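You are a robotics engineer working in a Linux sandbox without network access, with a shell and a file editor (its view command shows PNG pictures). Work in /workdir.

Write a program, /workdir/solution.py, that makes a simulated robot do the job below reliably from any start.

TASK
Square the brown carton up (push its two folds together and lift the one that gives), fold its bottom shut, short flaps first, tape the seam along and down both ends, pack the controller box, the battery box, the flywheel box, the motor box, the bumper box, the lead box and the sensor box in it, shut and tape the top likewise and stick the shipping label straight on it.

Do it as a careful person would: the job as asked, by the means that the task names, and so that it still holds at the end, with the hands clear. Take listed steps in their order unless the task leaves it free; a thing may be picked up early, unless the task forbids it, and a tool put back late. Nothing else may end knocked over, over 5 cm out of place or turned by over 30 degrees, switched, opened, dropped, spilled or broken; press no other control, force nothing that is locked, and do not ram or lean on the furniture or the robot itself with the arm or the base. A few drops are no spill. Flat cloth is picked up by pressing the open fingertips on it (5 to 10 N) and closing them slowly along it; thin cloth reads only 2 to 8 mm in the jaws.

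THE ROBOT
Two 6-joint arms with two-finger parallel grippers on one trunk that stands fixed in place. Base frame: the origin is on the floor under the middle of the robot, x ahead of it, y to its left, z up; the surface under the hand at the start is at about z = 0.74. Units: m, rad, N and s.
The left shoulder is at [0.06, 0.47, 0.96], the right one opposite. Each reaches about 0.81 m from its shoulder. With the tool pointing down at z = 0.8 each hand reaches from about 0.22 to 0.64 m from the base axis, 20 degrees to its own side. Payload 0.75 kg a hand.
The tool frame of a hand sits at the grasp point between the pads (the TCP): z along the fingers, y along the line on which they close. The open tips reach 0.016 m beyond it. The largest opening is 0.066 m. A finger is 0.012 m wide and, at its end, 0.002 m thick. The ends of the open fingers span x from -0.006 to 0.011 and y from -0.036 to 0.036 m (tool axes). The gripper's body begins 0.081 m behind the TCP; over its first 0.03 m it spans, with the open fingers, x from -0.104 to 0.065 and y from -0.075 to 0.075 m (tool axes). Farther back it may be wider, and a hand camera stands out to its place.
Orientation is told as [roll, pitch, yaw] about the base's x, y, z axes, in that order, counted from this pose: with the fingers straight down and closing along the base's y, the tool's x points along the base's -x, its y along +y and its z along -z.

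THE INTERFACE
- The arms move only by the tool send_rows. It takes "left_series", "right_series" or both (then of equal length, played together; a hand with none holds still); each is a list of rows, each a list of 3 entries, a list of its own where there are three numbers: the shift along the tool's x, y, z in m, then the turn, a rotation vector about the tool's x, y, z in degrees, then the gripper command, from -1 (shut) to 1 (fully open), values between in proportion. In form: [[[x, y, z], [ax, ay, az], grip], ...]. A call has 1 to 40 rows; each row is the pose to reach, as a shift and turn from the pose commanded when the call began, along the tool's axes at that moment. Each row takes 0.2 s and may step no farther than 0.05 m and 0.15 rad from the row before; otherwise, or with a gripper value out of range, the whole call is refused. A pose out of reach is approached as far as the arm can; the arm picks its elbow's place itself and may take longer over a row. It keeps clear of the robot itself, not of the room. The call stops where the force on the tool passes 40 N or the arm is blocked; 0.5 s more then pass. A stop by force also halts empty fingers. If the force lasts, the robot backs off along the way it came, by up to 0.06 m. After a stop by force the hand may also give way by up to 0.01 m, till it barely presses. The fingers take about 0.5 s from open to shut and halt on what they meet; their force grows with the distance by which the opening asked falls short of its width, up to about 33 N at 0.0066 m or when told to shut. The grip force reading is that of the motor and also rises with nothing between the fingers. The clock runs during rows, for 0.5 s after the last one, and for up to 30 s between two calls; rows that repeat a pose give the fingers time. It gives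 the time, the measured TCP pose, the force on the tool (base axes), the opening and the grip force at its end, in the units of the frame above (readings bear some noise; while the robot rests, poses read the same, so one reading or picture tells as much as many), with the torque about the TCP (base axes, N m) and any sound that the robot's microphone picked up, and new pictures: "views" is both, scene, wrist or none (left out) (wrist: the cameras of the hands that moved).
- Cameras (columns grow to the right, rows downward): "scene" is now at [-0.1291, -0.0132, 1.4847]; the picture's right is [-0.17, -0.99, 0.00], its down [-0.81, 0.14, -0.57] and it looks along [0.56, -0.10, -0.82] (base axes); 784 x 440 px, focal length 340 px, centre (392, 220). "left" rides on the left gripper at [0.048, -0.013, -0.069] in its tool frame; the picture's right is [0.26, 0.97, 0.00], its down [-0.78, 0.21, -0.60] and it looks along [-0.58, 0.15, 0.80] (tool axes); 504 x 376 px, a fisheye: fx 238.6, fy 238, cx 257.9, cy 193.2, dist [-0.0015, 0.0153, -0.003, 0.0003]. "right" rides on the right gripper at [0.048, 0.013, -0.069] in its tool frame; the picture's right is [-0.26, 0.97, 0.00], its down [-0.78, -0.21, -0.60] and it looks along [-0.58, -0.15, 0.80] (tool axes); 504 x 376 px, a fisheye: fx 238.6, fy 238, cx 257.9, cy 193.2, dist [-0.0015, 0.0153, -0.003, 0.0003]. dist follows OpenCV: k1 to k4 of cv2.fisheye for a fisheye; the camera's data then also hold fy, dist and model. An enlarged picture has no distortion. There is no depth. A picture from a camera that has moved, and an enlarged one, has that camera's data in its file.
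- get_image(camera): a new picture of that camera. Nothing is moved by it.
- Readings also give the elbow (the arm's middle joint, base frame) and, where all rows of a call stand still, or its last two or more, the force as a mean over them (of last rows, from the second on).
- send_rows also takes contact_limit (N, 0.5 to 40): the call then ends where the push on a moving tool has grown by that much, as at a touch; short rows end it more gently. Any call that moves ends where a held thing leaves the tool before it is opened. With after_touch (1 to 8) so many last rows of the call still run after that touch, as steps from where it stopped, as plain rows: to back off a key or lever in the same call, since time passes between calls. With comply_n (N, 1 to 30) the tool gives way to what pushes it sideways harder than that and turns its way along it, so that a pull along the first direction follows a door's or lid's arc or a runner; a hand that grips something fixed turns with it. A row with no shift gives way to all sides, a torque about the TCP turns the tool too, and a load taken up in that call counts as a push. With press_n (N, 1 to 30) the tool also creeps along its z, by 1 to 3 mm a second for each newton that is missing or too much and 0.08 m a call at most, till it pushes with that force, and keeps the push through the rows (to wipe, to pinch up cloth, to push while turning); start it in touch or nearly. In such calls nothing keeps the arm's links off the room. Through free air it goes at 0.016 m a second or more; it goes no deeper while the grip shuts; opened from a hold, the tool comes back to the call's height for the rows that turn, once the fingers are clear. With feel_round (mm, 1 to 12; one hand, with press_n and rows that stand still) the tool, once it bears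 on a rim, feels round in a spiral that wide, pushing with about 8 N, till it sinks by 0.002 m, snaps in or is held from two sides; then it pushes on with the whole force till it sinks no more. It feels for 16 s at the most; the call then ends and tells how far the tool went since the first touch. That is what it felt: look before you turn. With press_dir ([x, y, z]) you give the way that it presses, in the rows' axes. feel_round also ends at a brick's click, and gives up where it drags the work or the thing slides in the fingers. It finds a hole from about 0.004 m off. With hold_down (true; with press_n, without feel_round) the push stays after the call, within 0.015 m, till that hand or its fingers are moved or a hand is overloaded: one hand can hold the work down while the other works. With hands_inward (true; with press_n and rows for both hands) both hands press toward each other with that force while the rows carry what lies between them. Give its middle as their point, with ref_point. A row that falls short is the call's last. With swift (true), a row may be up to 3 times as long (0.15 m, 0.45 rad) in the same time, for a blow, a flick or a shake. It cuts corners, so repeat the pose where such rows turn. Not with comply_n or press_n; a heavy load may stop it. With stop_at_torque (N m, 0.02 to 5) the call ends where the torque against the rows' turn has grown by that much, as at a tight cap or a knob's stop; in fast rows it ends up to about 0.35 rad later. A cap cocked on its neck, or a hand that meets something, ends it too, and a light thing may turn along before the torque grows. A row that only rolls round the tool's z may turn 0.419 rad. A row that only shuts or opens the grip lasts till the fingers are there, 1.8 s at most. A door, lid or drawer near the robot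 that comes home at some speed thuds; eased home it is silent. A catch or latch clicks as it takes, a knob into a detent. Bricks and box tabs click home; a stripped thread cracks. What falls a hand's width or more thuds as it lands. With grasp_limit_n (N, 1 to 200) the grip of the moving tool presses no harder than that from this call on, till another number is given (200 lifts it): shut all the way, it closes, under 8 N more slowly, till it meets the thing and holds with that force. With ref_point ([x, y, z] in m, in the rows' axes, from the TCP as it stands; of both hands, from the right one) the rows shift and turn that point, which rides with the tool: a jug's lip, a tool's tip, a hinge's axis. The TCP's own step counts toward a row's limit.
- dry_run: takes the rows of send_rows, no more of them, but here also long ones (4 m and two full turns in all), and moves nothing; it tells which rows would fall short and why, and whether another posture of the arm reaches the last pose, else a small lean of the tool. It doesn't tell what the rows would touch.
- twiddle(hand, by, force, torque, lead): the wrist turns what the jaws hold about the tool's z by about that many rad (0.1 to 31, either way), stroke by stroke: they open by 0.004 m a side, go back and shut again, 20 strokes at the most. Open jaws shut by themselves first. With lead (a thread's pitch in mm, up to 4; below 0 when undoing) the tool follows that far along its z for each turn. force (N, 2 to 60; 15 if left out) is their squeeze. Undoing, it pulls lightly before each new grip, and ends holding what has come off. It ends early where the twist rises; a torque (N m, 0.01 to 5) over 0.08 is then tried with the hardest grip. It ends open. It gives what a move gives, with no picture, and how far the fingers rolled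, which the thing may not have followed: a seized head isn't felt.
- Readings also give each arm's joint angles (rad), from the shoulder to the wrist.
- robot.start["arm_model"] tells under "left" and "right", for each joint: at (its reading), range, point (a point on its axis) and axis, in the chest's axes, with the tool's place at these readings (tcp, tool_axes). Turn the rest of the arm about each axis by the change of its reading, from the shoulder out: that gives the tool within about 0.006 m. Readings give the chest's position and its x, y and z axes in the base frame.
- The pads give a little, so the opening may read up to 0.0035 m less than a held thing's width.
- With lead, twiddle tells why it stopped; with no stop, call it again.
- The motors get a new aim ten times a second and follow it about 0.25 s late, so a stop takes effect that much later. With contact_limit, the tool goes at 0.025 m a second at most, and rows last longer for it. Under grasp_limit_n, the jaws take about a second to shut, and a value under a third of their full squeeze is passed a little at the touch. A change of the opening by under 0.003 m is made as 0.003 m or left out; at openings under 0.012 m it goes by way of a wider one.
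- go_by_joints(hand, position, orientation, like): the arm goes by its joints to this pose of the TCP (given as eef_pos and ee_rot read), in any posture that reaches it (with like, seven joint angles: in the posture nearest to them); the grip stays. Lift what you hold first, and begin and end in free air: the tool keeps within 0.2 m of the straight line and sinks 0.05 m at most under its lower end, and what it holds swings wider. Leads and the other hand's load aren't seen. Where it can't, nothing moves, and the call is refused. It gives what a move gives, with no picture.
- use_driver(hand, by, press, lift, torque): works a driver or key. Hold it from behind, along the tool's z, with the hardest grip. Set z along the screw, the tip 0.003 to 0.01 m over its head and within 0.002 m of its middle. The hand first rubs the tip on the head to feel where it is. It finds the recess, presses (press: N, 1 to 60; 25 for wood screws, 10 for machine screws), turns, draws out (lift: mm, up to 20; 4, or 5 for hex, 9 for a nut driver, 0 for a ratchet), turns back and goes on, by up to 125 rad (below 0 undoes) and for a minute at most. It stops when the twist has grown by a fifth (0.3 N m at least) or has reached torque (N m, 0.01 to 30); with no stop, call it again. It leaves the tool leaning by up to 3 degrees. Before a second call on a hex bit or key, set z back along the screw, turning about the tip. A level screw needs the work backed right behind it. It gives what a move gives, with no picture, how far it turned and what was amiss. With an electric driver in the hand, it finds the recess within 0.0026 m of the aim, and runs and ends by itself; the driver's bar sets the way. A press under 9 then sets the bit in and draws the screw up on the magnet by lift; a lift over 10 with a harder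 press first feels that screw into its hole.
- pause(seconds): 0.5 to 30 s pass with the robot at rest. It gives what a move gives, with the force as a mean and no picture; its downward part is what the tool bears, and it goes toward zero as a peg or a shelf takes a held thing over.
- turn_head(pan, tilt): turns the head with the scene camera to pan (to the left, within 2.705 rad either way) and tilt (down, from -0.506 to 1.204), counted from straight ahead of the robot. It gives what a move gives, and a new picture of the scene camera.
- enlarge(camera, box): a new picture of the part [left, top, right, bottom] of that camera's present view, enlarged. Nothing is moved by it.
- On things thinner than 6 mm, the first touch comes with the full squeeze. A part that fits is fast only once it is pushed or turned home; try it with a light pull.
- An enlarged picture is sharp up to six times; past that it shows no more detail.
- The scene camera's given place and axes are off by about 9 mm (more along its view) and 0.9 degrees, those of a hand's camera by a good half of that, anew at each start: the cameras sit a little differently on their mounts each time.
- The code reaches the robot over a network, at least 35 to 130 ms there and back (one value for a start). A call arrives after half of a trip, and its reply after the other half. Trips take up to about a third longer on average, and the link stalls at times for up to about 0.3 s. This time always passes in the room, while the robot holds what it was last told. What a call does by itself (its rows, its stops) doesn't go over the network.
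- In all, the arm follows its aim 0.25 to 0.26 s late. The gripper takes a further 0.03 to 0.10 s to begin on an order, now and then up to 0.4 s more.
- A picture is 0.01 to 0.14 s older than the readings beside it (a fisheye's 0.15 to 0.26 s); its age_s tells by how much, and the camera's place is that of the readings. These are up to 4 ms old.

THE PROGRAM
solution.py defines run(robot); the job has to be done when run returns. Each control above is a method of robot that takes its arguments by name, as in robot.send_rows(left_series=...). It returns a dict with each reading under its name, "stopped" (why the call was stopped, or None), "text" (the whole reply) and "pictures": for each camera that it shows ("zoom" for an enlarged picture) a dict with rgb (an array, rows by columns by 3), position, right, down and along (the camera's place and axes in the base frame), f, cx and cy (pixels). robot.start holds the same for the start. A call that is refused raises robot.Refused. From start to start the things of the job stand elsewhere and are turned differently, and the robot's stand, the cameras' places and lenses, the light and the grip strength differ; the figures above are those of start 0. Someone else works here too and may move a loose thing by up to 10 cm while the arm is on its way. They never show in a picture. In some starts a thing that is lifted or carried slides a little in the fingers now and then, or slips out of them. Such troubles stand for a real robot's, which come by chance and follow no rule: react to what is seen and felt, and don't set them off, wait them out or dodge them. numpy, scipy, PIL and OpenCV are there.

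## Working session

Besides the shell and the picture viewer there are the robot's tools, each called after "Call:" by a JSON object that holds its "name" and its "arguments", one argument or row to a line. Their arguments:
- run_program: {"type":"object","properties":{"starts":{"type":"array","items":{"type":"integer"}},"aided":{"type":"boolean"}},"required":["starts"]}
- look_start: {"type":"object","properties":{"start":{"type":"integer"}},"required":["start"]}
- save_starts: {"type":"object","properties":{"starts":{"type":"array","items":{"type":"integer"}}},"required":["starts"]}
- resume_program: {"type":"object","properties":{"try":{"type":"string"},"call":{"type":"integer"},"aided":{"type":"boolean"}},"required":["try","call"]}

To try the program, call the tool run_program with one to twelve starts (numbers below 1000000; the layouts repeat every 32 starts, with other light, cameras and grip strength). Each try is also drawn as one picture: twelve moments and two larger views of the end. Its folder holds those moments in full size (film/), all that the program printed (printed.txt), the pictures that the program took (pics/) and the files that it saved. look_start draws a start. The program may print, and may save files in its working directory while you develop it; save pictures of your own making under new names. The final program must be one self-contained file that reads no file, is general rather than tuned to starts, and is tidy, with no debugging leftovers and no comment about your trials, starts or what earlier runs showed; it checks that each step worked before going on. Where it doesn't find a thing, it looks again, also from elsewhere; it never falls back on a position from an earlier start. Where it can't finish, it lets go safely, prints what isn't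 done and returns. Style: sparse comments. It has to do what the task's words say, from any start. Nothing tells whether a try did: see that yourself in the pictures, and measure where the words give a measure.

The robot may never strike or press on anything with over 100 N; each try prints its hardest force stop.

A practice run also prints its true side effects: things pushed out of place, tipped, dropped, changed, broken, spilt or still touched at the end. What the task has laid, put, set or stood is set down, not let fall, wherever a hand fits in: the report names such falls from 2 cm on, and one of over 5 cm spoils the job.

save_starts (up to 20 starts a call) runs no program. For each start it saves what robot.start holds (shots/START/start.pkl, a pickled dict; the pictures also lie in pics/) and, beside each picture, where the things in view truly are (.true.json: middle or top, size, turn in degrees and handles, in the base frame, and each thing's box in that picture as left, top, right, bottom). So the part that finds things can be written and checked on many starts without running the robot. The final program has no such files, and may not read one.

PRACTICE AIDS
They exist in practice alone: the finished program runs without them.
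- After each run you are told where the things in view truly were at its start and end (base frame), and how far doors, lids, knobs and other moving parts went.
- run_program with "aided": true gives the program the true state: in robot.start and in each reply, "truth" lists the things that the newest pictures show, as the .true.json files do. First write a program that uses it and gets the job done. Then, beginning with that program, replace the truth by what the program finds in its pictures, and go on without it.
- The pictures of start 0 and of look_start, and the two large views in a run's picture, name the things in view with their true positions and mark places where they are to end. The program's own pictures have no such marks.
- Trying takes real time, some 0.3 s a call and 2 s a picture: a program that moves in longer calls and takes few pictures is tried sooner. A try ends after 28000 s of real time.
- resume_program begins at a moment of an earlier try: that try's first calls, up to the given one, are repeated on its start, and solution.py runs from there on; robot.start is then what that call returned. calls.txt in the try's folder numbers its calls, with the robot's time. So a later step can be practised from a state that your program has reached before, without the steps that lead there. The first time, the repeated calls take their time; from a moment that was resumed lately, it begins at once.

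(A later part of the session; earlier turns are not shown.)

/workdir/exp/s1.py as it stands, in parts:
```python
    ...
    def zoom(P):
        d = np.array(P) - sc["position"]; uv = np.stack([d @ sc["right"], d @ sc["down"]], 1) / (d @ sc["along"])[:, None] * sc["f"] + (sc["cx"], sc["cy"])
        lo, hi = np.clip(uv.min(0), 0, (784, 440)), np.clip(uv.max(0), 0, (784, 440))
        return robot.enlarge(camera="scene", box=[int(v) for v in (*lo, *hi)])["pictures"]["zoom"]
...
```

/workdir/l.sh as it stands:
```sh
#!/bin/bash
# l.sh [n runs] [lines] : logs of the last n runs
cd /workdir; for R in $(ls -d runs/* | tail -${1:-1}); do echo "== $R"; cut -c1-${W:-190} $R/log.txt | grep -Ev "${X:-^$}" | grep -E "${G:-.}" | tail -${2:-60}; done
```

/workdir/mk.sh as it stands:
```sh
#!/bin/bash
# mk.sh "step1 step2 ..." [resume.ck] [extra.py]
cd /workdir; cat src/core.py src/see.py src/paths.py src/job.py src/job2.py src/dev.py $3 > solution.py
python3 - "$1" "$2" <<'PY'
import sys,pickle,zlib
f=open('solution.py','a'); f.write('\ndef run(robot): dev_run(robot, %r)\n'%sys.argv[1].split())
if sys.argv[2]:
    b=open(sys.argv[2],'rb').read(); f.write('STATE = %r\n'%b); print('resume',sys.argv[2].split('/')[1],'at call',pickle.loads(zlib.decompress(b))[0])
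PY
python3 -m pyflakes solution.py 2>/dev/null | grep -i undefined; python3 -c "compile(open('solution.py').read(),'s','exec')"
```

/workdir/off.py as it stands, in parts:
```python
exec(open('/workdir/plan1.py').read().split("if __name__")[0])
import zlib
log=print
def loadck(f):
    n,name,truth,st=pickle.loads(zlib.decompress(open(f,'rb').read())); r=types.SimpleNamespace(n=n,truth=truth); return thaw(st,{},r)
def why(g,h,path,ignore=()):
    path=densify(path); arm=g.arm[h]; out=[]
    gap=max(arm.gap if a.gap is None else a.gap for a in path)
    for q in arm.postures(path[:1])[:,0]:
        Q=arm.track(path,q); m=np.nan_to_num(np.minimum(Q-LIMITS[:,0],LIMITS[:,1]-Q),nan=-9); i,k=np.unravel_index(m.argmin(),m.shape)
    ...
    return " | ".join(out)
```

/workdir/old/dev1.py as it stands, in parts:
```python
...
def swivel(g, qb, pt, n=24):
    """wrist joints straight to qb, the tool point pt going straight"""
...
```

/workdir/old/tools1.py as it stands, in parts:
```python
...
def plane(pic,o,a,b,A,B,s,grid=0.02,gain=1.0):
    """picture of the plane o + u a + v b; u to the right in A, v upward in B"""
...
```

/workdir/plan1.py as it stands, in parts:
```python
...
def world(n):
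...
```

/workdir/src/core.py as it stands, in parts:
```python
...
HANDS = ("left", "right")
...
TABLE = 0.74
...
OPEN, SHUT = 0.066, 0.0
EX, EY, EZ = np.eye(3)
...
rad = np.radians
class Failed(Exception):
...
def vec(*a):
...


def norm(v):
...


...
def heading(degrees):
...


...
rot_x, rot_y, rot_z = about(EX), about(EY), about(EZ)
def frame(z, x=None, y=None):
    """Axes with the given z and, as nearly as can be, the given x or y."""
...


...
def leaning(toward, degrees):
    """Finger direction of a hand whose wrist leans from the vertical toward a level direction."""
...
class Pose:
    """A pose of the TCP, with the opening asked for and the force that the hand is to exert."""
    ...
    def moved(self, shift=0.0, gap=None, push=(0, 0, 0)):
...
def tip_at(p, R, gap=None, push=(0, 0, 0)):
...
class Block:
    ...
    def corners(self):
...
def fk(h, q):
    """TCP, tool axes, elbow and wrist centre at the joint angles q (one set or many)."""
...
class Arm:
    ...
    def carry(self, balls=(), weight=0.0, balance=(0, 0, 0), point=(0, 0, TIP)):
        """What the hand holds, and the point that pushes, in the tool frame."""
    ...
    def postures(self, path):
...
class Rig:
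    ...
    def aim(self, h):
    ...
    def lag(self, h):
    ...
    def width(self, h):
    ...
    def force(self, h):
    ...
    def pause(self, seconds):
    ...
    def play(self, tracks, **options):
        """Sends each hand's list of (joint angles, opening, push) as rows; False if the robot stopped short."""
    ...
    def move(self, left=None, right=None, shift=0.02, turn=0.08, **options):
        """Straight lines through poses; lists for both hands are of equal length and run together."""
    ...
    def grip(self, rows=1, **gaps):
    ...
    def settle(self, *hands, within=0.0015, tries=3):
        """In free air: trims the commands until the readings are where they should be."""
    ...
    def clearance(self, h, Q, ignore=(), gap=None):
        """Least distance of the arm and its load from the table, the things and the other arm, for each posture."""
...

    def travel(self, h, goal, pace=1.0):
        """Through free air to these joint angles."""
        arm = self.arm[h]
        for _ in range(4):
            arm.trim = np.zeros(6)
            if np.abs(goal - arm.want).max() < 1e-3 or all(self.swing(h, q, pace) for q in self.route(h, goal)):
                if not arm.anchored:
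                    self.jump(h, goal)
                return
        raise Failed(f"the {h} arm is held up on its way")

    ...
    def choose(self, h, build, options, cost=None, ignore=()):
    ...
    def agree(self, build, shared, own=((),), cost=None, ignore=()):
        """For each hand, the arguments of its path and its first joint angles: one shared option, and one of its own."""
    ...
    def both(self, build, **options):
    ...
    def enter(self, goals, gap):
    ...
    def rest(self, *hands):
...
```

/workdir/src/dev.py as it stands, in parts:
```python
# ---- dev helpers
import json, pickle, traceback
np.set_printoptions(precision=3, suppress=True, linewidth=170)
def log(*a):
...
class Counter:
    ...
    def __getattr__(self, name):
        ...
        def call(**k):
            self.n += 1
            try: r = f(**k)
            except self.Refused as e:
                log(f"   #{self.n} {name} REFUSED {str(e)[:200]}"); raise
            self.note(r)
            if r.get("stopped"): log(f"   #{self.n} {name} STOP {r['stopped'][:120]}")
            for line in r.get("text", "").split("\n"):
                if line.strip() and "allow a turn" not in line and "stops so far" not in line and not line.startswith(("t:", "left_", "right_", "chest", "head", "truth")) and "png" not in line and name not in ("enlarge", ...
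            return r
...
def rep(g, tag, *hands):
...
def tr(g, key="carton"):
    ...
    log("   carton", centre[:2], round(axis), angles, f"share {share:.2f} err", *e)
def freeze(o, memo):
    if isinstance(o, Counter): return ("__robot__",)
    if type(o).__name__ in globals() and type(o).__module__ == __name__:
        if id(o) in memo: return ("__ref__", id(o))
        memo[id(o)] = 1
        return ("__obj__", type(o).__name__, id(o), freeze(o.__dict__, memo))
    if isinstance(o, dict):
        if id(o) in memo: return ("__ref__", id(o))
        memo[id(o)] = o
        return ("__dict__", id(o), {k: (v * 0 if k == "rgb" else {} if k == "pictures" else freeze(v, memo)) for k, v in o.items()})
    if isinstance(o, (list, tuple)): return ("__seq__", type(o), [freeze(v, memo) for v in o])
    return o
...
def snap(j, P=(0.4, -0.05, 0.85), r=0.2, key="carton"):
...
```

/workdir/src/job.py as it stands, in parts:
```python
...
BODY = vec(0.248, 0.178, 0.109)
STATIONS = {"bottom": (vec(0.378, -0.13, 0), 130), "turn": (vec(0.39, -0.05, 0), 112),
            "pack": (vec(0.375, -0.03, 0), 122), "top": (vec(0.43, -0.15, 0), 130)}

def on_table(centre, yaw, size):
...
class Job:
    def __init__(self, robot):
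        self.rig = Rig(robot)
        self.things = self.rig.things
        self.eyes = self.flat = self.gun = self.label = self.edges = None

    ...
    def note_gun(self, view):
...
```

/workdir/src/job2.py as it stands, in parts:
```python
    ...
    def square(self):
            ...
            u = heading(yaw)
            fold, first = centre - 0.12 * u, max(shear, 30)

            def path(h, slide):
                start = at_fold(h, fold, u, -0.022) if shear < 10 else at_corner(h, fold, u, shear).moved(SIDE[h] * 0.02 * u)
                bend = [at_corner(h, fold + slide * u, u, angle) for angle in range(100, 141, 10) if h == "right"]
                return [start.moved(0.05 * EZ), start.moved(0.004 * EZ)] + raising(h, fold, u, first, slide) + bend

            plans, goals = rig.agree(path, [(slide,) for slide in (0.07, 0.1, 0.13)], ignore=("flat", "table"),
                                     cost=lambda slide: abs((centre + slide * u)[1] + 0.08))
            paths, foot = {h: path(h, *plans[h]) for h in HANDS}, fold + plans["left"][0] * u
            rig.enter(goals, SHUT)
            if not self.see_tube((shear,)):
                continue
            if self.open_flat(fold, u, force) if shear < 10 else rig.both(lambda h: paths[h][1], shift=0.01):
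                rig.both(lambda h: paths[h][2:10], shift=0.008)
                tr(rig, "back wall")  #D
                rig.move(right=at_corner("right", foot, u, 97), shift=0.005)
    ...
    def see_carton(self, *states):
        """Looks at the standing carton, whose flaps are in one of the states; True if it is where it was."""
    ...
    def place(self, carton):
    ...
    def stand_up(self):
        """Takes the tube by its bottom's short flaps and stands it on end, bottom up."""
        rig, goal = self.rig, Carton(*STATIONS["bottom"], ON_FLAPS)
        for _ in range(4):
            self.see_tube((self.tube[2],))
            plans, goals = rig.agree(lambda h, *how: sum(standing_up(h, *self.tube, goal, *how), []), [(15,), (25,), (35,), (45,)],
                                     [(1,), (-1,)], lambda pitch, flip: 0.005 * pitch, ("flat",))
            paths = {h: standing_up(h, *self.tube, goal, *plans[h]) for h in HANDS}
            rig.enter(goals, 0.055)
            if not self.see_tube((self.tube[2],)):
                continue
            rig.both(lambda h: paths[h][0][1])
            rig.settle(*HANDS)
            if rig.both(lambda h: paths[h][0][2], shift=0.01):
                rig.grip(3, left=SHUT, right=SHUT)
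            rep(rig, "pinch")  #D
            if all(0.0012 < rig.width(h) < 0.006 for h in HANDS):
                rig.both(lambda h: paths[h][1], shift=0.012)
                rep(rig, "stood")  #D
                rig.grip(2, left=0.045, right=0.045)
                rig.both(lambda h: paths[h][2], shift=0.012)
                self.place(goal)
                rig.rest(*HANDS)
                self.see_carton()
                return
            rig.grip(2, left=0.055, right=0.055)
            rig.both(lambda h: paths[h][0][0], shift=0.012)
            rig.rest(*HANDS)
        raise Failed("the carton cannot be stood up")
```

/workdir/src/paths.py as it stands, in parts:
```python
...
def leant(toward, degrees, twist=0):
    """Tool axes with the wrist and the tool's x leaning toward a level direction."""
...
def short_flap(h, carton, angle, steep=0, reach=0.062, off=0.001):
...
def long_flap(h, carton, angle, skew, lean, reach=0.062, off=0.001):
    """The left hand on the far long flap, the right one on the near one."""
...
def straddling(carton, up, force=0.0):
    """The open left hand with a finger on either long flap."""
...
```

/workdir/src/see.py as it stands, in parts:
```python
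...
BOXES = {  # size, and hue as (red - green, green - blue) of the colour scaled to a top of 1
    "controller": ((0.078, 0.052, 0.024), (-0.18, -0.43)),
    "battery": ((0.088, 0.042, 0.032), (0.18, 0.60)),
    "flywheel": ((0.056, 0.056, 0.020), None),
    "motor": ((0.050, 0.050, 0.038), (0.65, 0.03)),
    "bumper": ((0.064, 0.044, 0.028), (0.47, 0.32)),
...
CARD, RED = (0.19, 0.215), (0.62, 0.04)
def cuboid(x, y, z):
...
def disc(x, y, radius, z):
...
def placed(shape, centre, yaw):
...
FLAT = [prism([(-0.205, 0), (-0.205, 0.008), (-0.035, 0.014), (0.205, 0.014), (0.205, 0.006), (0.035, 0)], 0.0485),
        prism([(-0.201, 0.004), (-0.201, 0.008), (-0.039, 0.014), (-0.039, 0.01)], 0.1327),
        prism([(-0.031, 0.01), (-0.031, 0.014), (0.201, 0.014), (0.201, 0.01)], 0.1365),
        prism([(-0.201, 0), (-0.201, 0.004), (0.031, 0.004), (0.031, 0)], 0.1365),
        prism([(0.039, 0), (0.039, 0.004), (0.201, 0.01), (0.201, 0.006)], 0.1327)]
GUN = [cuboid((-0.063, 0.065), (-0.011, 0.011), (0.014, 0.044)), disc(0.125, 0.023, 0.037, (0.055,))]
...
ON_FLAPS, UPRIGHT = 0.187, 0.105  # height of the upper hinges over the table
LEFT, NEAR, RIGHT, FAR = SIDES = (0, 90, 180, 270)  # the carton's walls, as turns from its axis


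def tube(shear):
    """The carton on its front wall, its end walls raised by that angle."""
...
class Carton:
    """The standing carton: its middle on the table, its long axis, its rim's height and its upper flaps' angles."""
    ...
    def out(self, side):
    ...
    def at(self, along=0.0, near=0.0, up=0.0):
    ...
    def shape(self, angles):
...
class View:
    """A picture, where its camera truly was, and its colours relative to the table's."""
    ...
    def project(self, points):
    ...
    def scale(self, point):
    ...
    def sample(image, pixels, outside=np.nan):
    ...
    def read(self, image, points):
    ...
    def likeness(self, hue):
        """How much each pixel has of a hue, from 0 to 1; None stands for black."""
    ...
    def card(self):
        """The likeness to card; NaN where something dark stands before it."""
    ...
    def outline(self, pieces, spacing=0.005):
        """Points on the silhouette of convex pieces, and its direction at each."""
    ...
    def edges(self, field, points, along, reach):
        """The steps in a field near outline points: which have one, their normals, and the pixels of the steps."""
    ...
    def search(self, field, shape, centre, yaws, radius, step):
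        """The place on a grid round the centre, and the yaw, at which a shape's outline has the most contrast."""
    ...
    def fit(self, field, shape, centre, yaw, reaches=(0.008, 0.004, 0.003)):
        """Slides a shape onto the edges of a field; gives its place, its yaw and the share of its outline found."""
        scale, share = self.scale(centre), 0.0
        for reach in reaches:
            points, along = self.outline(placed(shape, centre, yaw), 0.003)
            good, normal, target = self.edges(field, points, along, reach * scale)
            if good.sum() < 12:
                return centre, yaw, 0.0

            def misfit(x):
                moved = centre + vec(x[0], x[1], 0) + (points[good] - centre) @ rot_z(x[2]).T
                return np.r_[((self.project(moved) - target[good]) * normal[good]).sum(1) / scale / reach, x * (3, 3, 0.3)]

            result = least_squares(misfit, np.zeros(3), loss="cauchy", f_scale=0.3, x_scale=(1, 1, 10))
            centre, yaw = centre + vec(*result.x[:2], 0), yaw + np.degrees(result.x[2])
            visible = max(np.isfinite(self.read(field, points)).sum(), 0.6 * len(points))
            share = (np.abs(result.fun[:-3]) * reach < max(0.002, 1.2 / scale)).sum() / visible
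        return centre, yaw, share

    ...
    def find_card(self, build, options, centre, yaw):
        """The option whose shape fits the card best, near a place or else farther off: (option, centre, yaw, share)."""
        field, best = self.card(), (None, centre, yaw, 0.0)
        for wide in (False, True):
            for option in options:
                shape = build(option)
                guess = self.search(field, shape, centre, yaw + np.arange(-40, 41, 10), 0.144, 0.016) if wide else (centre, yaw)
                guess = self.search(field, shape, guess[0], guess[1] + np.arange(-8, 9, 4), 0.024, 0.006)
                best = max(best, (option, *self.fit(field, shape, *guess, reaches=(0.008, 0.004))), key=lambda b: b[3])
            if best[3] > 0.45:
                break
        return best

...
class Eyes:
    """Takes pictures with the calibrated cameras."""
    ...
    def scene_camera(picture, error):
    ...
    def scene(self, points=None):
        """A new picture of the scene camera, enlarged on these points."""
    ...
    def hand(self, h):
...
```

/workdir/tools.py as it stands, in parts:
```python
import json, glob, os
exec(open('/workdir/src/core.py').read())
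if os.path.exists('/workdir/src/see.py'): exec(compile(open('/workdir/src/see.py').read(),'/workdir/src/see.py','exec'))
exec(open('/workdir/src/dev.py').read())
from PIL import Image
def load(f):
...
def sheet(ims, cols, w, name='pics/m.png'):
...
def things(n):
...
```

```bash
cd /workdir && python3 - <<'E'
s=open('src/job.py').read()
s=s.replace('''STATIONS = {"bottom": (vec(0.378, -0.13, 0), 130), "turn": (vec(0.39, -0.05, 0), 112),
''','''STATIONS = {"stand": (vec(0.35, -0.05, 0), 105), "bottom": (vec(0.385, -0.13, 0), 132), "turn": (vec(0.39, -0.05, 0), 112),
''')
s=s.replace("self.eyes = self.flat = self.gun = self.label = self.edges = None","self.eyes = self.flat = self.tube = self.carton = self.gun = self.label = self.edges = None")
open('src/job.py','w').write(s)
s=open('src/job2.py').read()
s=s.replace('''[(slide,) for slide in (0.07, 0.1, 0.13)]''','''[(slide,) for slide in np.arange(0, 0.21, 0.03)]''').replace("abs((centre + slide * u)[1] + 0.08))","3 * abs((centre + slide * u)[1] + 0.06))")
s=s.replace('''        rig, goal = self.rig, Carton(*STATIONS["bottom"], ON_FLAPS)
''','''        rig, (at, axis) = self.rig, STATIONS["stand"]
        goal = Carton((max(at[0], self.edges[0] + 0.09), at[1]), axis, ON_FLAPS)
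        ways = list(itertools.product((15, 22, 29, 36), (90, 82, 74, 66)))
''')
s=s.replace('''[(15,), (25,), (35,), (45,)],
                                     [(1,), (-1,)], lambda pitch, flip: 0.005 * pitch, ("flat",))''','''ways,
                                     cost=lambda pitch, most: 0.004 * pitch - 0.015 * (most - 90), ignore=("flat",))''')
s+='''
    def drag(self, station):
        """Slides the carton to a station by its near long flap."""
        rig, (at, axis) = self.rig, STATIONS[station]
        for _ in range(5):
            self.see_carton()
            carton = self.carton
            if norm((carton.centre - at)[:2]) < 0.01 and abs(carton.axis - axis) < 3:
                return
            how, q = rig.choose("right", lambda *how: dragging(carton, at, axis, *how), ignore=("carton",),
                                options=itertools.product((-30, -15, 0, 15, 30), (-30, -15, 0, 15, 30), (1, -1)),
                                cost=lambda first, last, flip: 0.003 * (abs(first) + abs(last)) + 0.02 * abs(first - last))
            above, pinch, *way, clear = dragging(carton, at, axis, *how)
            rig.enter({"right": q}, above.gap)
            if not self.see_carton():
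                continue
            rig.settle("right")
            if rig.move(right=pinch, shift=0.01):
                rig.grip(3, right=SHUT)
            log("drag", how); rep(rig, "pinch", "right")  #D
            if 0.0012 < rig.width("right") < 0.006:
                rig.move(right=way, shift=0.008, turn=0.04)
                self.place(Carton(at, axis, carton.rim, carton.angles))
                above = clear
            rig.grip(2, right=above.gap)
            rig.move(right=above, shift=0.012)
            rig.rest("right")
        raise Failed("the carton cannot be brought to its place")

    # -------------------------------------------------------------- flaps

    def approach(self, build, own, cost=None):
        """Brings both hands to the start of their paths on the carton; gives each hand's option."""
        for _ in range(4):
            self.see_carton()
            plans, goals = self.rig.agree(lambda h, *how: build(h, self.carton, *how), [()], own, cost, ("carton",))
            self.rig.enter(goals, SHUT)
            if self.see_carton():
                return plans
        raise Failed("the carton does not stay in its place")

    def crease_short_flaps(self):
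        """Bends the empty carton's short flaps far inward, so that they spring back to level."""
        rig = self.rig

        def path(h, carton, steep):
            return ([short_flap(h, carton, 0, steep, off=0.045)] + [short_flap(h, carton, a, steep) for a in range(0, 151, 10)])

        plans = self.approach(path, [(-10,), (0,), (10,)], lambda steep: 0.01 * abs(steep))
        paths = {h: path(h, self.carton, *plans[h]) for h in HANDS}
        rig.both(lambda h: paths[h][0])
        rig.settle(*HANDS)
        if rig.both(lambda h: paths[h][1:], shift=0.008):
            rig.pause(14)
        rep(rig, "creased"); tr(rig, "bottom flap")  #D
        rig.both(lambda h: paths[h][-2:7:-1] + [short_flap(h, self.carton, 45, *plans[h], reach=0.08, off=0.07)], shift=0.012)
        self.place(Carton(self.carton.centre, self.carton.axis, ON_FLAPS, (87, 0, 87, 0)))
        rig.rest(*HANDS)

    def fold_long_flaps(self):
        """Shuts both long flaps and leaves the left hand on them; False if they jam."""
        rig = self.rig

        def path(h, carton, *how):
            return ([long_flap(h, carton, 0, *how, off=0.045)] + [long_flap(h, carton, a, *how) for a in range(0, 101, 10)]
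                    + [straddling(carton, 0.01)] * (h == "left"))

        plans = self.approach(path, list(itertools.product((0, 15, 30, 45, 60), (35, 42, 49))), lambda skew, lean: 0.004 * skew)
        paths = {h: path(h, self.carton, *plans[h]) for h in HANDS}
        rig.both(lambda h: paths[h][0])
        rig.settle(*HANDS)
        for k in (3, 4, 5, 6):
            if not rig.both(lambda h: paths[h][1 if k == 3 else k:k + 1], shift=0.008) or max(norm(rig.lag(h)) for h in HANDS) > 0.014:
                rep(rig, "jam")  #D
                rig.both(lambda h: paths[h][0], shift=0.01)
                rig.rest(*HANDS)
                return False
        rig.both(lambda h: paths[h][7:12], shift=0.008)
        rep(rig, "long"); tr(rig, "flap")  #D
        rig.pause(6)
        rig.move(left=[paths["left"][10].moved(0.004 * EZ), paths["left"][12]], shift=0.008)
        rig.move(left=straddling(self.carton, 0, 12), shift=0.004)
        rig.move(right=[paths["right"][9], paths["right"][9].moved(0.08 * EZ)])
        self.place(Carton(self.carton.centre, self.carton.axis, self.carton.rim, CLOSED))
        rig.rest("right")
        rep(rig, "hold", "left")  #D
        self.see_carton()
        return True

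    def close_bottom(self):
        for _ in range(3):
            self.crease_short_flaps()
            self.drag("bottom")
            if self.fold_long_flaps():
                return
        raise Failed("the bottom flaps will not shut")

    # -------------------------------------------------------------- tape

    def see_gun(self):
        view = self.eyes.scene(on_table(self.gun[0] + 0.08 * heading(self.gun[1]), 0, (0.5, 0.5, 0.06)).corners())
        was = self.gun
        if not self.note_gun(view):
            self.rig.rest("right")
            if not self.note_gun(self.eyes.scene(cuboid((0.22, 0.8), (-0.75, 0.1), (TABLE, TABLE + 0.08)))):
                raise Failed("the tape gun is not to be seen")
        return norm(self.gun[0] - was[0]) < 0.012 and abs(self.gun[1] - was[1]) < 5

    def holds_gun(self):
        return 0.017 < self.rig.width("right") < 0.032

    def take_gun(self):
        rig = self.rig
        for _ in range(5):
            self.see_gun()
            _, q = rig.choose("right", lambda: gun_path(*self.gun), [()], ignore=("handle", "roll", "table"))
            rig.enter({"right": q}, 0.056)
            view = self.eyes.hand("right")
            red = view.likeness(RED)
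            centre, yaw, share = view.fit(red, GUN, *view.search(red, GUN, self.gun[0], self.gun[1] + np.arange(-8, 9, 4), 0.02, 0.004))
            cmp_gun(rig, centre, yaw, share)  #D
            if share < 0.3:
                rig.rest("right")
                continue
            _, above, grasp, lifted = gun_path(centre, yaw)
            rig.move(right=above)
            rig.settle("right")
            if rig.move(right=grasp, shift=0.008):
                rig.grip(3, right=SHUT)
            rep(rig, "gun", "right")  #D
            if self.holds_gun():
                self.gun = centre, yaw
                del self.things["handle"], self.things["roll"]
                rig.arm["right"].carry(np.c_[in_hand(GUN_BALLS[:, :3]), GUN_BALLS[:, 3]], 4.5, in_hand(vec(0.11, 0.012, 0)), in_hand(ROLLER))
                rig.move(right=lifted.moved(gap=SHUT), shift=0.012)
                return
            rig.move(right=[grasp, above])
        raise Failed("the tape gun cannot be taken up")

    def put_gun(self):
        rig = self.rig
        start, above, grasp, lifted = gun_path(*self.gun)
        _, q = rig.choose("right", lambda: [lifted, grasp], [()], ignore=("table",))
        rig.travel("right", q, pace=0.7)
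        rig.move(right=grasp.moved(0.02 * EZ, SHUT), shift=0.012)
        rig.settle("right")
        rig.move(right=grasp.moved(0.001 * EZ, SHUT), shift=0.004)
        rig.arm["right"].carry()
        rig.grip(2, right=SHUT)
        rig.grip(3, right=grasp.gap)
        rig.move(right=[above, start], shift=0.012)
        self.note_gun(self.eyes.scene(on_table(self.gun[0] + 0.08 * heading(self.gun[1]), 0, (0.5, 0.5, 0.06)).corners()))
        rig.rest("right")
'''
open('src/job2.py','w').write(s)
s=open('src/see.py').read()
s=s.replace("# the carton's walls, as turns from its axis\n","# the carton's walls, as turns from its axis\nCLOSED = (90, 90, 90, 90)\n")
open('src/see.py','w').write(s)
s=open('src/dev.py').read()
s=s.replace('''def freeze(''','''def cmp_gun(g, centre, yaw, share):
    t = g.robot.truth.get("red tape gun")
    log("   gun", f"share {share:.2f}", t and (((centre - t["handles"][0]) * 1000).round()[:2], round(yaw - t["yaw"])))
def freeze(''')
open('src/dev.py','w').write(s)
E
cat >> src/paths.py <<'E'


def dragging(carton, centre, axis, first, last, flip):
    """Pinching the near long flap and taking it along; the hand leans in the flap's plane."""
    def pinch(share, up, gap):
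        there = Carton(carton.centre + share * (centre - carton.centre), carton.axis + share * (axis - carton.axis), carton.rim)
        R = frame(leaning(there.out(LEFT), first + share * (last - first)), y=flip * there.out(NEAR))
        return Pose(there.at(0, 0.087, 0.066 + up), R, gap)

    return [pinch(0, 0.05, 0.055), pinch(0, 0, 0.055), *(pinch(k, 0.001, SHUT) for k in np.linspace(0, 1, 5)), pinch(1, 0.06, 0.045)]


# The gun's frame: x along its handle to the nose, z up as it lies, the origin in the handle's middle.
GUN_TOOL = leant(-EX, 36)
GUN_GRIP = vec(0.04, 0, -0.012) - 0.01 * GUN_TOOL[:, 2]
ROLLER = vec(0.232, -0.031, 0)
GUN_BALLS = np.array([(-0.045, 0, 0, 0.022), (0.19, -0.012, 0, 0.03), (0.222, -0.025, 0, 0.026)]
                     + [(*p[:2], 0, 0.034) for p in disc(0.125, 0.023, 0.027, (0,))[::4]])


def in_hand(points):
    return (points - GUN_GRIP) @ GUN_TOOL


def gun_path(centre, yaw):
    axes = rot_z(rad(yaw))
    grasp = Pose(centre + 0.029 * EZ + axes @ GUN_GRIP, axes @ GUN_TOOL, 0.056)
    return [grasp.moved(0.15 * EZ), grasp.moved(0.045 * EZ), grasp, grasp.moved(0.12 * EZ)]


def rolling(carton, along, up, tilt, inward=0.0, down=0.0):
    """The gun over the seam: its roller's place, its handle's angle from the axis, and its push on the carton."""
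    t, w = carton.out(LEFT), carton.out(NEAR)
    nose = -t * np.cos(rad(tilt)) - EZ * np.sin(rad(tilt))
    axes = frame(w, x=nose)
    push = -np.sign(along) * inward * t - down * EZ
    return Pose(carton.at(along, 0, up) + 0.0014 * push + axes @ (GUN_GRIP - ROLLER), axes @ GUN_TOOL, SHUT, push)
E
python3 - <<'E'
exec(open('off.py').read())
j=world(0); g=j.rig; [g.things.pop(k) for k in list(BOXES)+['flat']]; A=g.arm['right']
A.carry(np.c_[in_hand(GUN_BALLS[:, :3]), GUN_BALLS[:, 3]], 4.5, in_hand(vec(0.11, 0.012, 0)), in_hand(ROLLER))
for st,rim in (('bottom',ON_FLAPS),('top',UPRIGHT)):
    c=Carton(*STATIONS[st],rim,CLOSED); print(st)
    for k in ((-.175,-.05,135),(-.136,-.05,137,8),(-.136,-.05,125,8),(-.136,0,137,8),(-.116,.016,120,0,8),(-.03,.016,105,0,8),(-.03,.05,95),(-.03,.05,80),(-.03,.05,70),(-.03,.05,55),(.05,.016,45,0,8),(.116,.016,40,0,8),(.136,-.012,24,8),(.136,-.056,20,8),(.136,-.056,28,8),(.17,-.05,30),(.17,.12,35)):
        Q=A.postures([rolling(c,*k)])[:,0]; print(k,np.degrees(Q[0]).round(0),np.degrees(Q[1][3:]).round(0),(g.clearance('right',np.nan_to_num(Q[:1]),('left',),0.02)*1000).round())
E
```

```text
bottom
(-0.175, -0.05, 135) [ -9.  33.  77.  70.  72. 127.] [-110.  -72.  -53.] [114.]
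(-0.136, -0.05, 137, 8) [ -6.  27.  88.  73.  68. 124.] [-107.  -68.  -56.] [110.]
(-0.136, -0.05, 125, 8) [ -2.  18.  93.  68.  60. 122.] [-112.  -60.  -58.] [116.]
(-0.136, 0, 137, 8) [ -6.  24.  84.  71.  70. 132.] [-109.  -70.  -48.] [160.]
(-0.116, 0.016, 120, 0, 8) [  2.  11.  90.  61.  59. 132.] [-119.  -59.  -48.] [171.]
(-0.03, 0.016, 105, 0, 8) [ 23.  -5. 102.  40.  39. 147.] [-140.  -39.  -33.] [174.]
(-0.03, 0.05, 95) [ 32.  -8.  94.  16.  42. 166.] [-164.  -42.  -14.] [220.]
(-0.03, 0.05, 80) [  47.   -9.   93.  -15.   42. -173.] [165. -42.   7.] [222.]
(-0.03, 0.05, 70) [  57.   -7.   93.  -34.   46. -162.] [146. -46.  18.] [220.]
(-0.03, 0.05, 55) [  69.   -2.   93.  -55.   55. -151.] [125. -55.  29.] [213.]
(0.05, 0.016, 45, 0, 8) [  85.   14.   88.  -68.   67. -138.] [112. -67.  42.] [146.]
(0.116, 0.016, 40, 0, 8) [  92.   27.   71.  -69.   77. -142.] [111. -77.  38.] [94.]
(0.136, -0.012, 24, 8) [  96.   42.   62.  -77.   85. -147.] [103. -85.  33.] [54.]
(0.136, -0.056, 20, 8) [  97.   48.   63.  -79.   85. -143.] [101. -85.  37.] [47.]
(0.136, -0.056, 28, 8) [  96.   41.   68.  -76.   81. -139.] [104. -81.  41.] [62.]
(0.17, -0.05, 30) [  98.   48.   53.  -73.   85. -145.] [107. -85.  35.] [35.]
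(0.17, 0.12, 35) [97. nan nan nan nan nan] [nan nan nan] [282.]
top
(-0.175, -0.05, 135) [-11.  46.  69.  72.  70. 122.] [-108.  -70.  -58.] [32.]
(-0.136, -0.05, 137, 8) [ -8.  41.  81.  76.  66. 117.] [-104.  -66.  -63.] [28.]
(-0.136, -0.05, 125, 8) [ -4.  31.  90.  73.  57. 111.] [-107.  -57.  -69.] [34.]
(-0.136, 0, 137, 8) [ -8.  36.  79.  73.  68. 124.] [-107.  -68.  -56.] [78.]
(-0.116, 0.016, 120, 0, 8) [ -1.  21.  91.  67.  55. 119.] [-113.  -55.  -61.] [89.]
(-0.03, 0.016, 105, 0, 8) [ 18.   4. 108.  58.  32. 124.] [-122.  -32.  -56.] [92.]
(-0.03, 0.05, 95) [ 26.  -3. 103.  29.  30. 150.] [-151.  -30.  -30.] [138.]
(-0.03, 0.05, 80) [  40.   -5.  105.  -14.   26. -175.] [166. -26.   5.] [140.]
(-0.03, 0.05, 70) [  50.   -3.  105.  -41.   31. -154.] [139. -31.  26.] [140.]
(-0.03, 0.05, 55) [  62.    2.  105.  -65.   42. -137.] [115. -42.  43.] [141.]
(0.05, 0.016, 45, 0, 8) [  78.   18.   98.  -76.   58. -124.] [104. -58.  56.] [95.]
(0.116, 0.016, 40, 0, 8) [  86.   30.   83.  -74.   69. -129.] [106. -69.  51.] [95.]
(0.136, -0.012, 24, 8) [  91.   46.   71.  -80.   79. -135.] [100. -79.  45.] [50.]
(0.136, -0.056, 20, 8) [  92.   55.   68.  -82.   80. -133.] [ 98. -80.  47.] [-11.]
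(0.136, -0.056, 28, 8) [  90.   47.   74.  -80.   76. -128.] [100. -76.  52.] [22.]
(0.17, -0.05, 30) [  93.   51.   62.  -76.   79. -133.] [104. -79.  47.] [36.]
(0.17, 0.12, 35) [  92.   38.   49.  -70.   84. -156.] [110. -84.  24.] [97.]
```

```bash
cd /workdir && cat >> src/paths.py <<'E'


def first_half(carton, force):
    """Up the right end wall, round its corner and along the seam to near the middle."""
    return [rolling(carton, *k) for k in (
        (-0.175, -0.056, 133), (-0.136, -0.056, 135), (-0.136, -0.056, 135, force), (-0.136, -0.006, 135, force),
        (-0.138, 0.012, 130), (-0.124, 0.024, 122), (-0.116, 0.016, 118, 0, force), (-0.02, 0.016, 100, 0, force), (-0.025, 0.05, 95))]


def second_half(carton, force):
    """On along the seam, down the left end wall, and away till the blade has cut the tape."""
    return [rolling(carton, *k) for k in (
        (-0.025, 0.05, 60), (-0.04, 0.016, 60), (-0.04, 0.016, 60, 0, force), (0.116, 0.016, 45, 0, force), (0.135, 0.02, 36),
        (0.148, 0.006, 30), (0.142, -0.01, 27), (0.136, -0.01, 26, force), (0.136, -0.058, 26, force),
        (0.16, -0.052, 32), (0.18, 0.0, 45), (0.15, 0.1, 60))]


def steadying(carton, up, force=0.0):
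    """The shut left hand on the far long flap, out of the gun's way."""
    return tip_at(carton.at(0, -0.062, 0.01 + up), leant(carton.out(-60), 45), SHUT, -force * EZ)
E
cat >> src/job2.py <<'E'

    def roll_tape(self, force):
        """One strip over the seam and both ends; the wrist has to turn over half way."""
        rig, carton, arm = self.rig, self.carton, self.rig.arm["right"]
        first, second = first_half(carton, force), second_half(carton, force)
        rig.move(left=straddling(carton, 0, 22), shift=0.004)
        rig.travel("right", arm.postures(first[:1])[1, 0], pace=0.7)
        rig.settle("right")
        for pose in first[1:-1]:
            rig.move(right=pose, shift=0.005, turn=0.03); rep_roller(self)  #D
        rig.move(left=[straddling(carton, 0.03), steadying(carton, 0.03), steadying(carton, 0)], shift=0.01)
        rig.move(left=steadying(carton, 0, 20))
        rep(rig, "steady", "left")  #D
        rig.move(right=first[-1], shift=0.008)
        rig.swivel("right", arm.postures(second[:1])[0, 0])
        for pose in second[1:]:
            rig.move(right=pose, shift=0.005, turn=0.03); rep_roller(self)  #D
        rig.move(left=[steadying(carton, 0), steadying(carton, 0.06)], shift=0.01)
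        rig.rest("left")

    def tape(self):
        self.take_gun()
        self.roll_tape(8)
        snap(self, self.carton.at(), 0.17, "tape")  #D
        self.put_gun()
        snap(self, self.carton.at(), 0.17, "tape"); self.see_carton()  #D
E
python3 - <<'E'
s=open('/workdir/src/core.py').read()
s=s.replace('''    def travel(self, h, goal''','''    def swivel(self, h, goal):
        """Turns the wrist over to other joint angles, while the arm keeps the pushing point on a straight line."""
        arm = self.arm[h]

        def point(q):
            p, R = fk(h, q + arm.offset)[:2]
            return p + R @ arm.point

        Q = np.linspace(arm.want, goal, 25)[1:]
        for q, target in zip(Q, np.linspace(point(arm.want), point(goal), 25)[1:]):
            q[:3] = least_squares(lambda x: point(np.r_[x, q[3:]]) - target, q[:3]).x
        log("swivel", (self.clearance(h, Q) * 1000).round()[::3])  #D
        return self.play({h: [(q, arm.gap, np.zeros(3)) for q in Q]})

    def travel(self, h, goal''')
open('/workdir/src/core.py','w').write(s)
s=open('/workdir/src/dev.py').read()
s=s.replace('''def freeze(''','''def rep_roller(j):
    g, c = j.rig, j.carton; A = g.arm["right"]; axes = np.array([c.out(LEFT), c.out(NEAR), EZ])
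    at = lambda P: (axes @ (P.p + P.R @ A.point - c.at()) * 1000).round()
    k = g.robot.truth.get("red tape gun"); tru = ""
    if k:
        t = axes[0]; o, m = np.array(k["handles"][0]), np.array(k["centre"]); d = m - o
        psi = np.arctan2(-d[2], -d @ t) + np.arctan2(0.0175, 0.0935); ug = -(t * np.cos(psi) + EZ * np.sin(psi))
        tru = f"true{(axes @ (m + 0.1385 * ug - 0.0485 * np.cross(axes[1], ug) - c.at()) * 1000).round()} psi{np.degrees(psi):.0f}"
    n = g.heard; g.heard = ""
    log(f"  #{g.robot.n} aim{at(g.aim('right'))} read{at(g.pose('right'))} {tru} F{(axes @ g.force('right')).round()} w{g.width('right') * 1000:.1f}", "rip" * n.count("rip,") , re.findall("heard[^\\n]*", n))
def freeze(''').replace("import json, pickle, traceback","import json, pickle, traceback, re").replace('''and "stops so far" not in line''','''and "stops so far" not in line and "rip" not in line.replace("grip", "")''')
open('/workdir/src/dev.py','w').write(s)
E
./mk.sh "calibrate survey clear square stand_up close_bottom tape" runs/058_start0/clear.ck
```

```text
resume 058_start0 at call 151
```

Call:
{"name": "resume_program", "arguments": {
  "try": "058_start0",
  "call": 151,
  "aided": true
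}}

```text
start 0: the program ran to its end; ended at 555 s after 77 calls; force stops 0; side effects: none; picture: runs/061_start0/film.png
truly, at the start (base frame, m): controller box middle [0.504, 0.351, 0.752], turned -90.0 degrees; brown carton inside top [0.357, -0.026, 0.828], turned -94.0 degrees; battery box middle [0.346, 0.275, 0.756], turned 169.0 degrees; flywheel box middle [0.573, -0.086, 0.75], turned 89.0 degrees; motor box middle [0.469, 0.225, 0.759], turned -131.0 degrees; bumper box middle [0.613, 0.326, 0.754], turned -10.0 degrees; lead box middle [0.589, -0.2, 0.753], turned 131.0 degrees; sensor box middle [0.63, 0.07, 0.751], turned 156.0 degrees; shipping label middle [0.682, -0.331, 0.815], turned -88.0 degrees; brown carton front bottom flap middle [0.308, -0.022, 0.742], turned to 0.0 degrees (shut 90.0, open 0.0); brown carton back bottom flap middle [0.295, -0.191, 0.752], turned to 0.0 degrees (shut 90.0, open 0.0); brown carton left bottom flap middle [0.315, 0.013, 0.749], turned to 0.0 degrees (shut 90.0, open 0.0); brown carton back wall middle [0.388, -0.199, 0.752], turned to 178.0 degrees (shut 90.0, open 0.0); brown carton left wall middle [0.404, 0.006, 0.749], turned to 2.0 degrees (shut 90.0, open 0.0); brown carton left top flap middle [0.494, -0.001, 0.749], turned to 0.0 degrees (shut 90.0, open 0.0); brown carton front top flap middle [0.495, -0.037, 0.742], turned to 0.0 degrees (shut 90.0, open 0.0)
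truly, at the end (base frame, m): brown carton middle [0.312, -0.19, 0.876], turned -48.0 degrees; controller box middle [0.504, 0.351, 0.752], turned -90.0 degrees; brown carton inside top [0.377, -0.132, 0.921], turned -48.0 degrees; battery box middle [0.346, 0.275, 0.756], turned 169.0 degrees; flywheel box middle [0.415, 0.418, 0.75], turned -90.0 degrees; motor box middle [0.324, 0.418, 0.759], turned 91.0 degrees; bumper box middle [0.613, 0.326, 0.754], turned -10.0 degrees; lead box middle [0.383, 0.343, 0.753], turned 180.0 degrees; sensor box middle [0.63, 0.07, 0.751], turned 156.0 degrees; shipping label middle [0.682, -0.331, 0.815], turned -88.0 degrees; red tape gun middle [0.462, -0.432, 0.769], turned -13.0 degrees; brown carton front bottom flap middle [0.312, -0.189, 0.97], turned to 0.3 degrees (shut 90.0, open 0.0); brown carton right wall middle [0.459, -0.223, 0.876], turned to 89.0 degrees (shut 90.0, open 0.0); brown carton right bottom flap middle [0.431, -0.191, 0.925], turned to 88.1 degrees (shut 90.0, open 0.0)
truly, parts that move: brown carton front bottom flap turns from 90 (shut) to 0 (open) degrees: 0 at the start, 0 to 0.6 on the way, 0.3 at the end; brown carton back bottom flap turns from 90 (shut) to 0 (open) degrees: 0 at the start, -0.2 to 0 on the way, -0.2 at the end; brown carton left bottom flap turns from 90 (shut) to 0 (open) degrees: 0 at the start, -0.3 to 142.7 on the way, 86.5 at the end; brown carton back wall turns from 90 (shut) to 0 (open) degrees: 178 at the start, 45 to 178 on the way, 91.2 at the end; brown carton left wall turns from 90 (shut) to 0 (open) degrees: 2 at the start, 2 to 94.5 on the way, 89 at the end; brown carton left top flap turns from 90 (shut) to 0 (open) degrees: 0 at the start, 0 to 0 on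 the way, 0 at the end; brown carton front top flap turns from 90 (shut) to 0 (open) degrees: 0 at the start, 0 to 0.1 on the way, 0.1 at the end; brown carton right wall turns from 90 (shut) to 0 (open) degrees: 2 at the start, 2 to 135 on the way, 89 at the end
```

```bash
cd /workdir && X='squeeze|touch' ./l.sh 1 70
```

```text
== runs/061_start0
   tube [ 0.407 -0.021] -94 shear 2 share 0.60 err [5. 3.] 1 2.0 2.0
agree 1.67 {'left': (np.float64(0.09),), 'right': (np.float64(0.09),)}
   tube [ 0.407 -0.021] -94 shear 2 share 0.62 err [5. 3.] 1 2.0 2.0
   T back wall=92
   T back wall=45
bent #182 t=424 r tip[ 0.407 -0.13   0.864] e[ 8. -3. 21.] r[ 1. -2. -1.] F[ -3. -10.  20.] w0.0
   tube [ 0.401 -0.103] -95 shear 87 share 0.55 err [ 6. 11.] 0 90.9 94.5
CK square #187 t=440
   tube [ 0.402 -0.103] -95 shear 87 share 0.54 err [ 6. 11.] 0 90.9 94.5
agree 1.63 {'left': (15, 90), 'right': (15, 90)}
   tube [ 0.401 -0.103] -95 shear 87 share 0.59 err [ 6. 12.] 0 90.9 90.9
pinch #197 t=462 l tip[0.316 0.018 0.883] e[ 0. -2.  0.] r[-0.  0. -0.] F[-1.  4.  1.] w2.3
pinch #197 t=462 r tip[ 0.294 -0.223  0.881] e[ 0.  0. -2.] r[-0.  0.  0.] F[-1.  1.  5.] w2.3
stood #198 t=469 l tip[0.372 0.074 0.974] e[-0. -1.  3.] r[-0.  0. -0.] F[ 5. -6.  3.] w2.3
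stood #198 t=469 r tip[ 0.435 -0.162  0.975] e[-0. -1.  4.] r[1. 0. 0.] F[4. 3. 3.] w2.3
   carton [ 0.356 -0.063] 105 (0, 0, 0, 0) share 0.54 err [7. 1.] -1 tilt None bw90 lw90 rw90
CK stand_up #203 t=480
   carton [ 0.356 -0.063] 105 (0, 0, 0, 0) share 0.53 err [7. 1.] -1 tilt None bw90 lw90 rw90
agree 1.84 {'left': (0,), 'right': (0,)}
   carton [ 0.357 -0.063] 105 (0, 0, 0, 0) share 0.53 err [8. 1.] -1 tilt None bw90 lw90 rw90
creased #214 t=518 l tip[0.333 0.015 0.88 ] e[-1. -3.  8.] r[-1. -1. -0.] F[ 2. -4.  1.] w0.0
creased #214 t=518 r tip[ 0.374 -0.141  0.873] e[-5.  4.  1.] r[1. 1. 0.] F[-1.  5.  8.] w0.0
   T back b=-0; front b=0; left b=143; right b=145
   carton [ 0.358 -0.066] 105 (87, 0, 87, 0) share 0.37 err [9. 0.] -1 tilt None bw91 lb87 lw89 rb88 rw89
   carton [ 0.358 -0.066] 105 (87, 0, 87, 0) share 0.52 err [9. 0.] -1 tilt None bw91 lb87 lw89 rb88 rw89
drag (0, 0, 1)
pinch #223 t=542 r tip[ 0.272 -0.087  0.975] e[-2.  1. -2.] r[0. 0. 0.] F[1. 1. 8.] w2.3
   carton [ 0.384 -0.133] 134 (87, 0, 87, 0) share 0.24 err [ 7. -1.] 2 tilt None bw91 lb86 lw89 rb88 rw89
FAIL   File "solution.py", line 1515, in close_bottom
    self.drag("bottom")
    ~~~~~~~~~^^^^^^^^^^
  File "solution.py", line 1428, in drag
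    self.see_carton()
    ~~~~~~~~~~~~~~~^^
  File "solution.py", line 1384, in see_carton
    raise Failed("the carton is not to be seen")
<run_path>.Failed: the carton is not to be seen
```

```bash
cd /workdir && cat >> off.py <<'E'
def sview(j,f):
    p=load(f); return View(p,*Eyes.scene_camera(p,j.eyes.error),j.eyes.white['scene'])
def overlay(v,field,pieces,reach=.004):
    im=np.clip(v.picture['rgb']*1.4,0,255).astype(np.uint8).copy(); P,A=v.outline(pieces,.006); good,n,t=v.edges(field,P,A,reach*v.scale(P[0]))
    for p,g in zip(v.project(P),good): cv2.circle(im,(int(p[0]),int(p[1])),1,(0,255,0) if g else (255,0,255),-1)
    return im
def grey(f): return np.dstack([np.where(np.isnan(f),0,f*255),np.nan_to_num(f)*255,np.where(np.isnan(f),160,f*255)]).astype(np.uint8)
E
ls runs/061_start0/pics | grep png | tr '\n' ' '; python3 - <<'E'
exec(open('off.py').read())
j=loadck('runs/061_start0/stand_up.ck'); F=sorted(glob.glob('runs/061_start0/pics/*zoom.png')); ims=[]
for f,pieces in ((F[-1],placed(j.carton.shape((87,0,87,0)),vec(.384,-.133,TABLE),132)),(F[3],placed(tube(90),vec(.401,-.112,TABLE),-95))):
    v=sview(j,f); fl=v.card(); ims+=[overlay(v,fl,pieces),grey(fl)]
sheet(ims,2,784)
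E
```

```text
184_zoom.png 185_zoom.png 189_zoom.png 223_zoom.png 224_zoom.png 230_zoom.png 240_zoom.png 241_zoom.png 245_zoom.png 257_zoom.png 260_zoom.png 268_zoom.png 
```

View /workdir/pics/m.png

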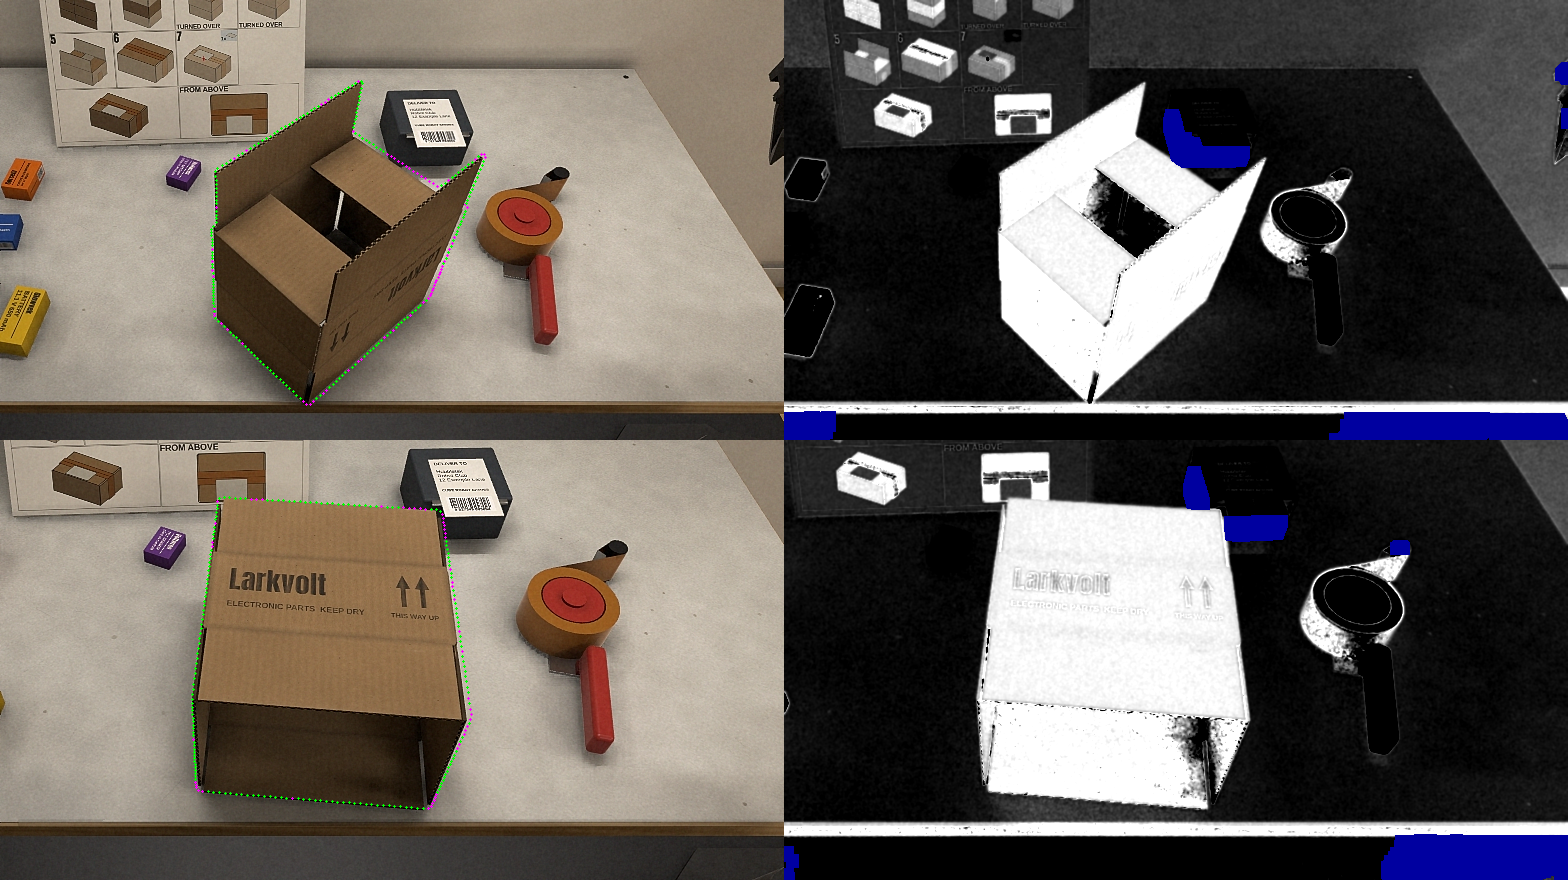

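```bash
cd /workdir && python3 - <<'E'
exec(open('off.py').read())
j=loadck('runs/061_start0/stand_up.ck'); F=sorted(glob.glob('runs/061_start0/pics/*zoom.png'))
items=[(F[0],placed(FLAT,vec(.402,-.0235,TABLE)+.085*heading(-94.7),-94.7)),(F[-1],placed(j.carton.shape((87,0,88,0)),vec(.377,-.132,TABLE),132)),(F[6],placed(j.carton.shape((0,0,0,0)),vec(.349,-.064,TABLE),106))]
print('cal',j.eyes.error*1000, 'along',j.eyes.whole['along'])
for corr in (0,.66,1.2):
  for use in ([0],[1],[2],[0,1,2]):
    e=j.eyes.error.copy(); V=[sview(j,items[k][0]) for k in use]
    for reach in (8,4,3):
        seen=[]
        for v,k in zip(V,use):
            v.position,v.axes=Eyes.scene_camera(v.picture,e); P,A=v.outline(items[k][1],.004); good,n,t=v.edges(v.card(),P,A,reach)
            t=t+n*(corr*np.log(v.sample(v.light,t+3*n,1)/v.sample(v.light,t-3*n,1)))[:,None]; seen.append((v,P[good],n[good],t[good]))
        def f(x):
            out=[]
            for v,P,n,t in seen: v.position,v.axes=Eyes.scene_camera(v.picture,x); out.append(((v.project(P)-t)*n).sum(1))
            return np.concatenate(out+[x/.01])
        r=least_squares(f,e,loss='cauchy',x_scale=.01); e=r.x
    print(corr,use,(e*1000).round(1),'along',round(e[:3]@j.eyes.whole['along']*1000),np.median(np.abs(r.fun)).round(2))
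E
```

```text
cal [ -1.036   0.172  -1.662  -3.586 -17.4    -1.535] along [ 0.622 -0.001 -0.783]
0 [0] [ -8.1  -1.   -4.5  -7.  -20.2   0.8] along -2 0.33
0 [1] [ -7.7   4.8  11.8 -11.1  -7.6  -1.7] along -14 0.47
0 [2] [ 0.6 -0.7 12.7 -7.7  0.5  4.1] along -10 0.33
0 [0, 1, 2] [ -4.7   7.    8.1 -14.6  -8.8  -4.1] along -9 0.51
0.66 [0] [ -8.   -1.3  -4.8  -6.  -20.3  -0.2] along -1 0.34
0.66 [1] [-5.3  2.8 10.8 -9.9 -5.7  0.2] along -12 0.43
0.66 [2] [ 4.2  0.1 11.6 -7.9  3.4  2.2] along -6 0.29
0.66 [0, 1, 2] [ -3.9   6.9   5.6 -13.3  -9.7  -5.3] along -7 0.64
1.2 [0] [ -7.3  -1.2  -4.6  -5.3 -19.6  -1.4] along -1 0.42
1.2 [1] [ -5.8   4.9   8.3 -12.3  -8.   -1.6] along -10 0.51
1.2 [2] [ 8.2  0.1 11.3 -8.   7.2  1.6] along -4 0.27
1.2 [0, 1, 2] [ -2.4   6.1   4.  -10.9  -9.7  -6.7] along -5 0.69
```

```bash
cd /workdir && python3 - <<'E'
s=open('src/see.py').read()
s=s.replace("share = (np.abs(result.fun[:-3]) * reach < max(0.002, 1.2 / scale)).sum() / visible","share = np.clip(2 - 2 * np.abs(result.fun[:-3]), 0, 1).sum() / visible")
s=s.replace("*guess, reaches=(0.008, 0.004))), key","*guess, reaches=(0.012, 0.007))), key")
open('src/see.py','w').write(s)
E
./mk.sh "calibrate survey clear square stand_up close_bottom tape" runs/061_start0/stand_up.ck
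```

```text
resume 061_start0 at call 203
```

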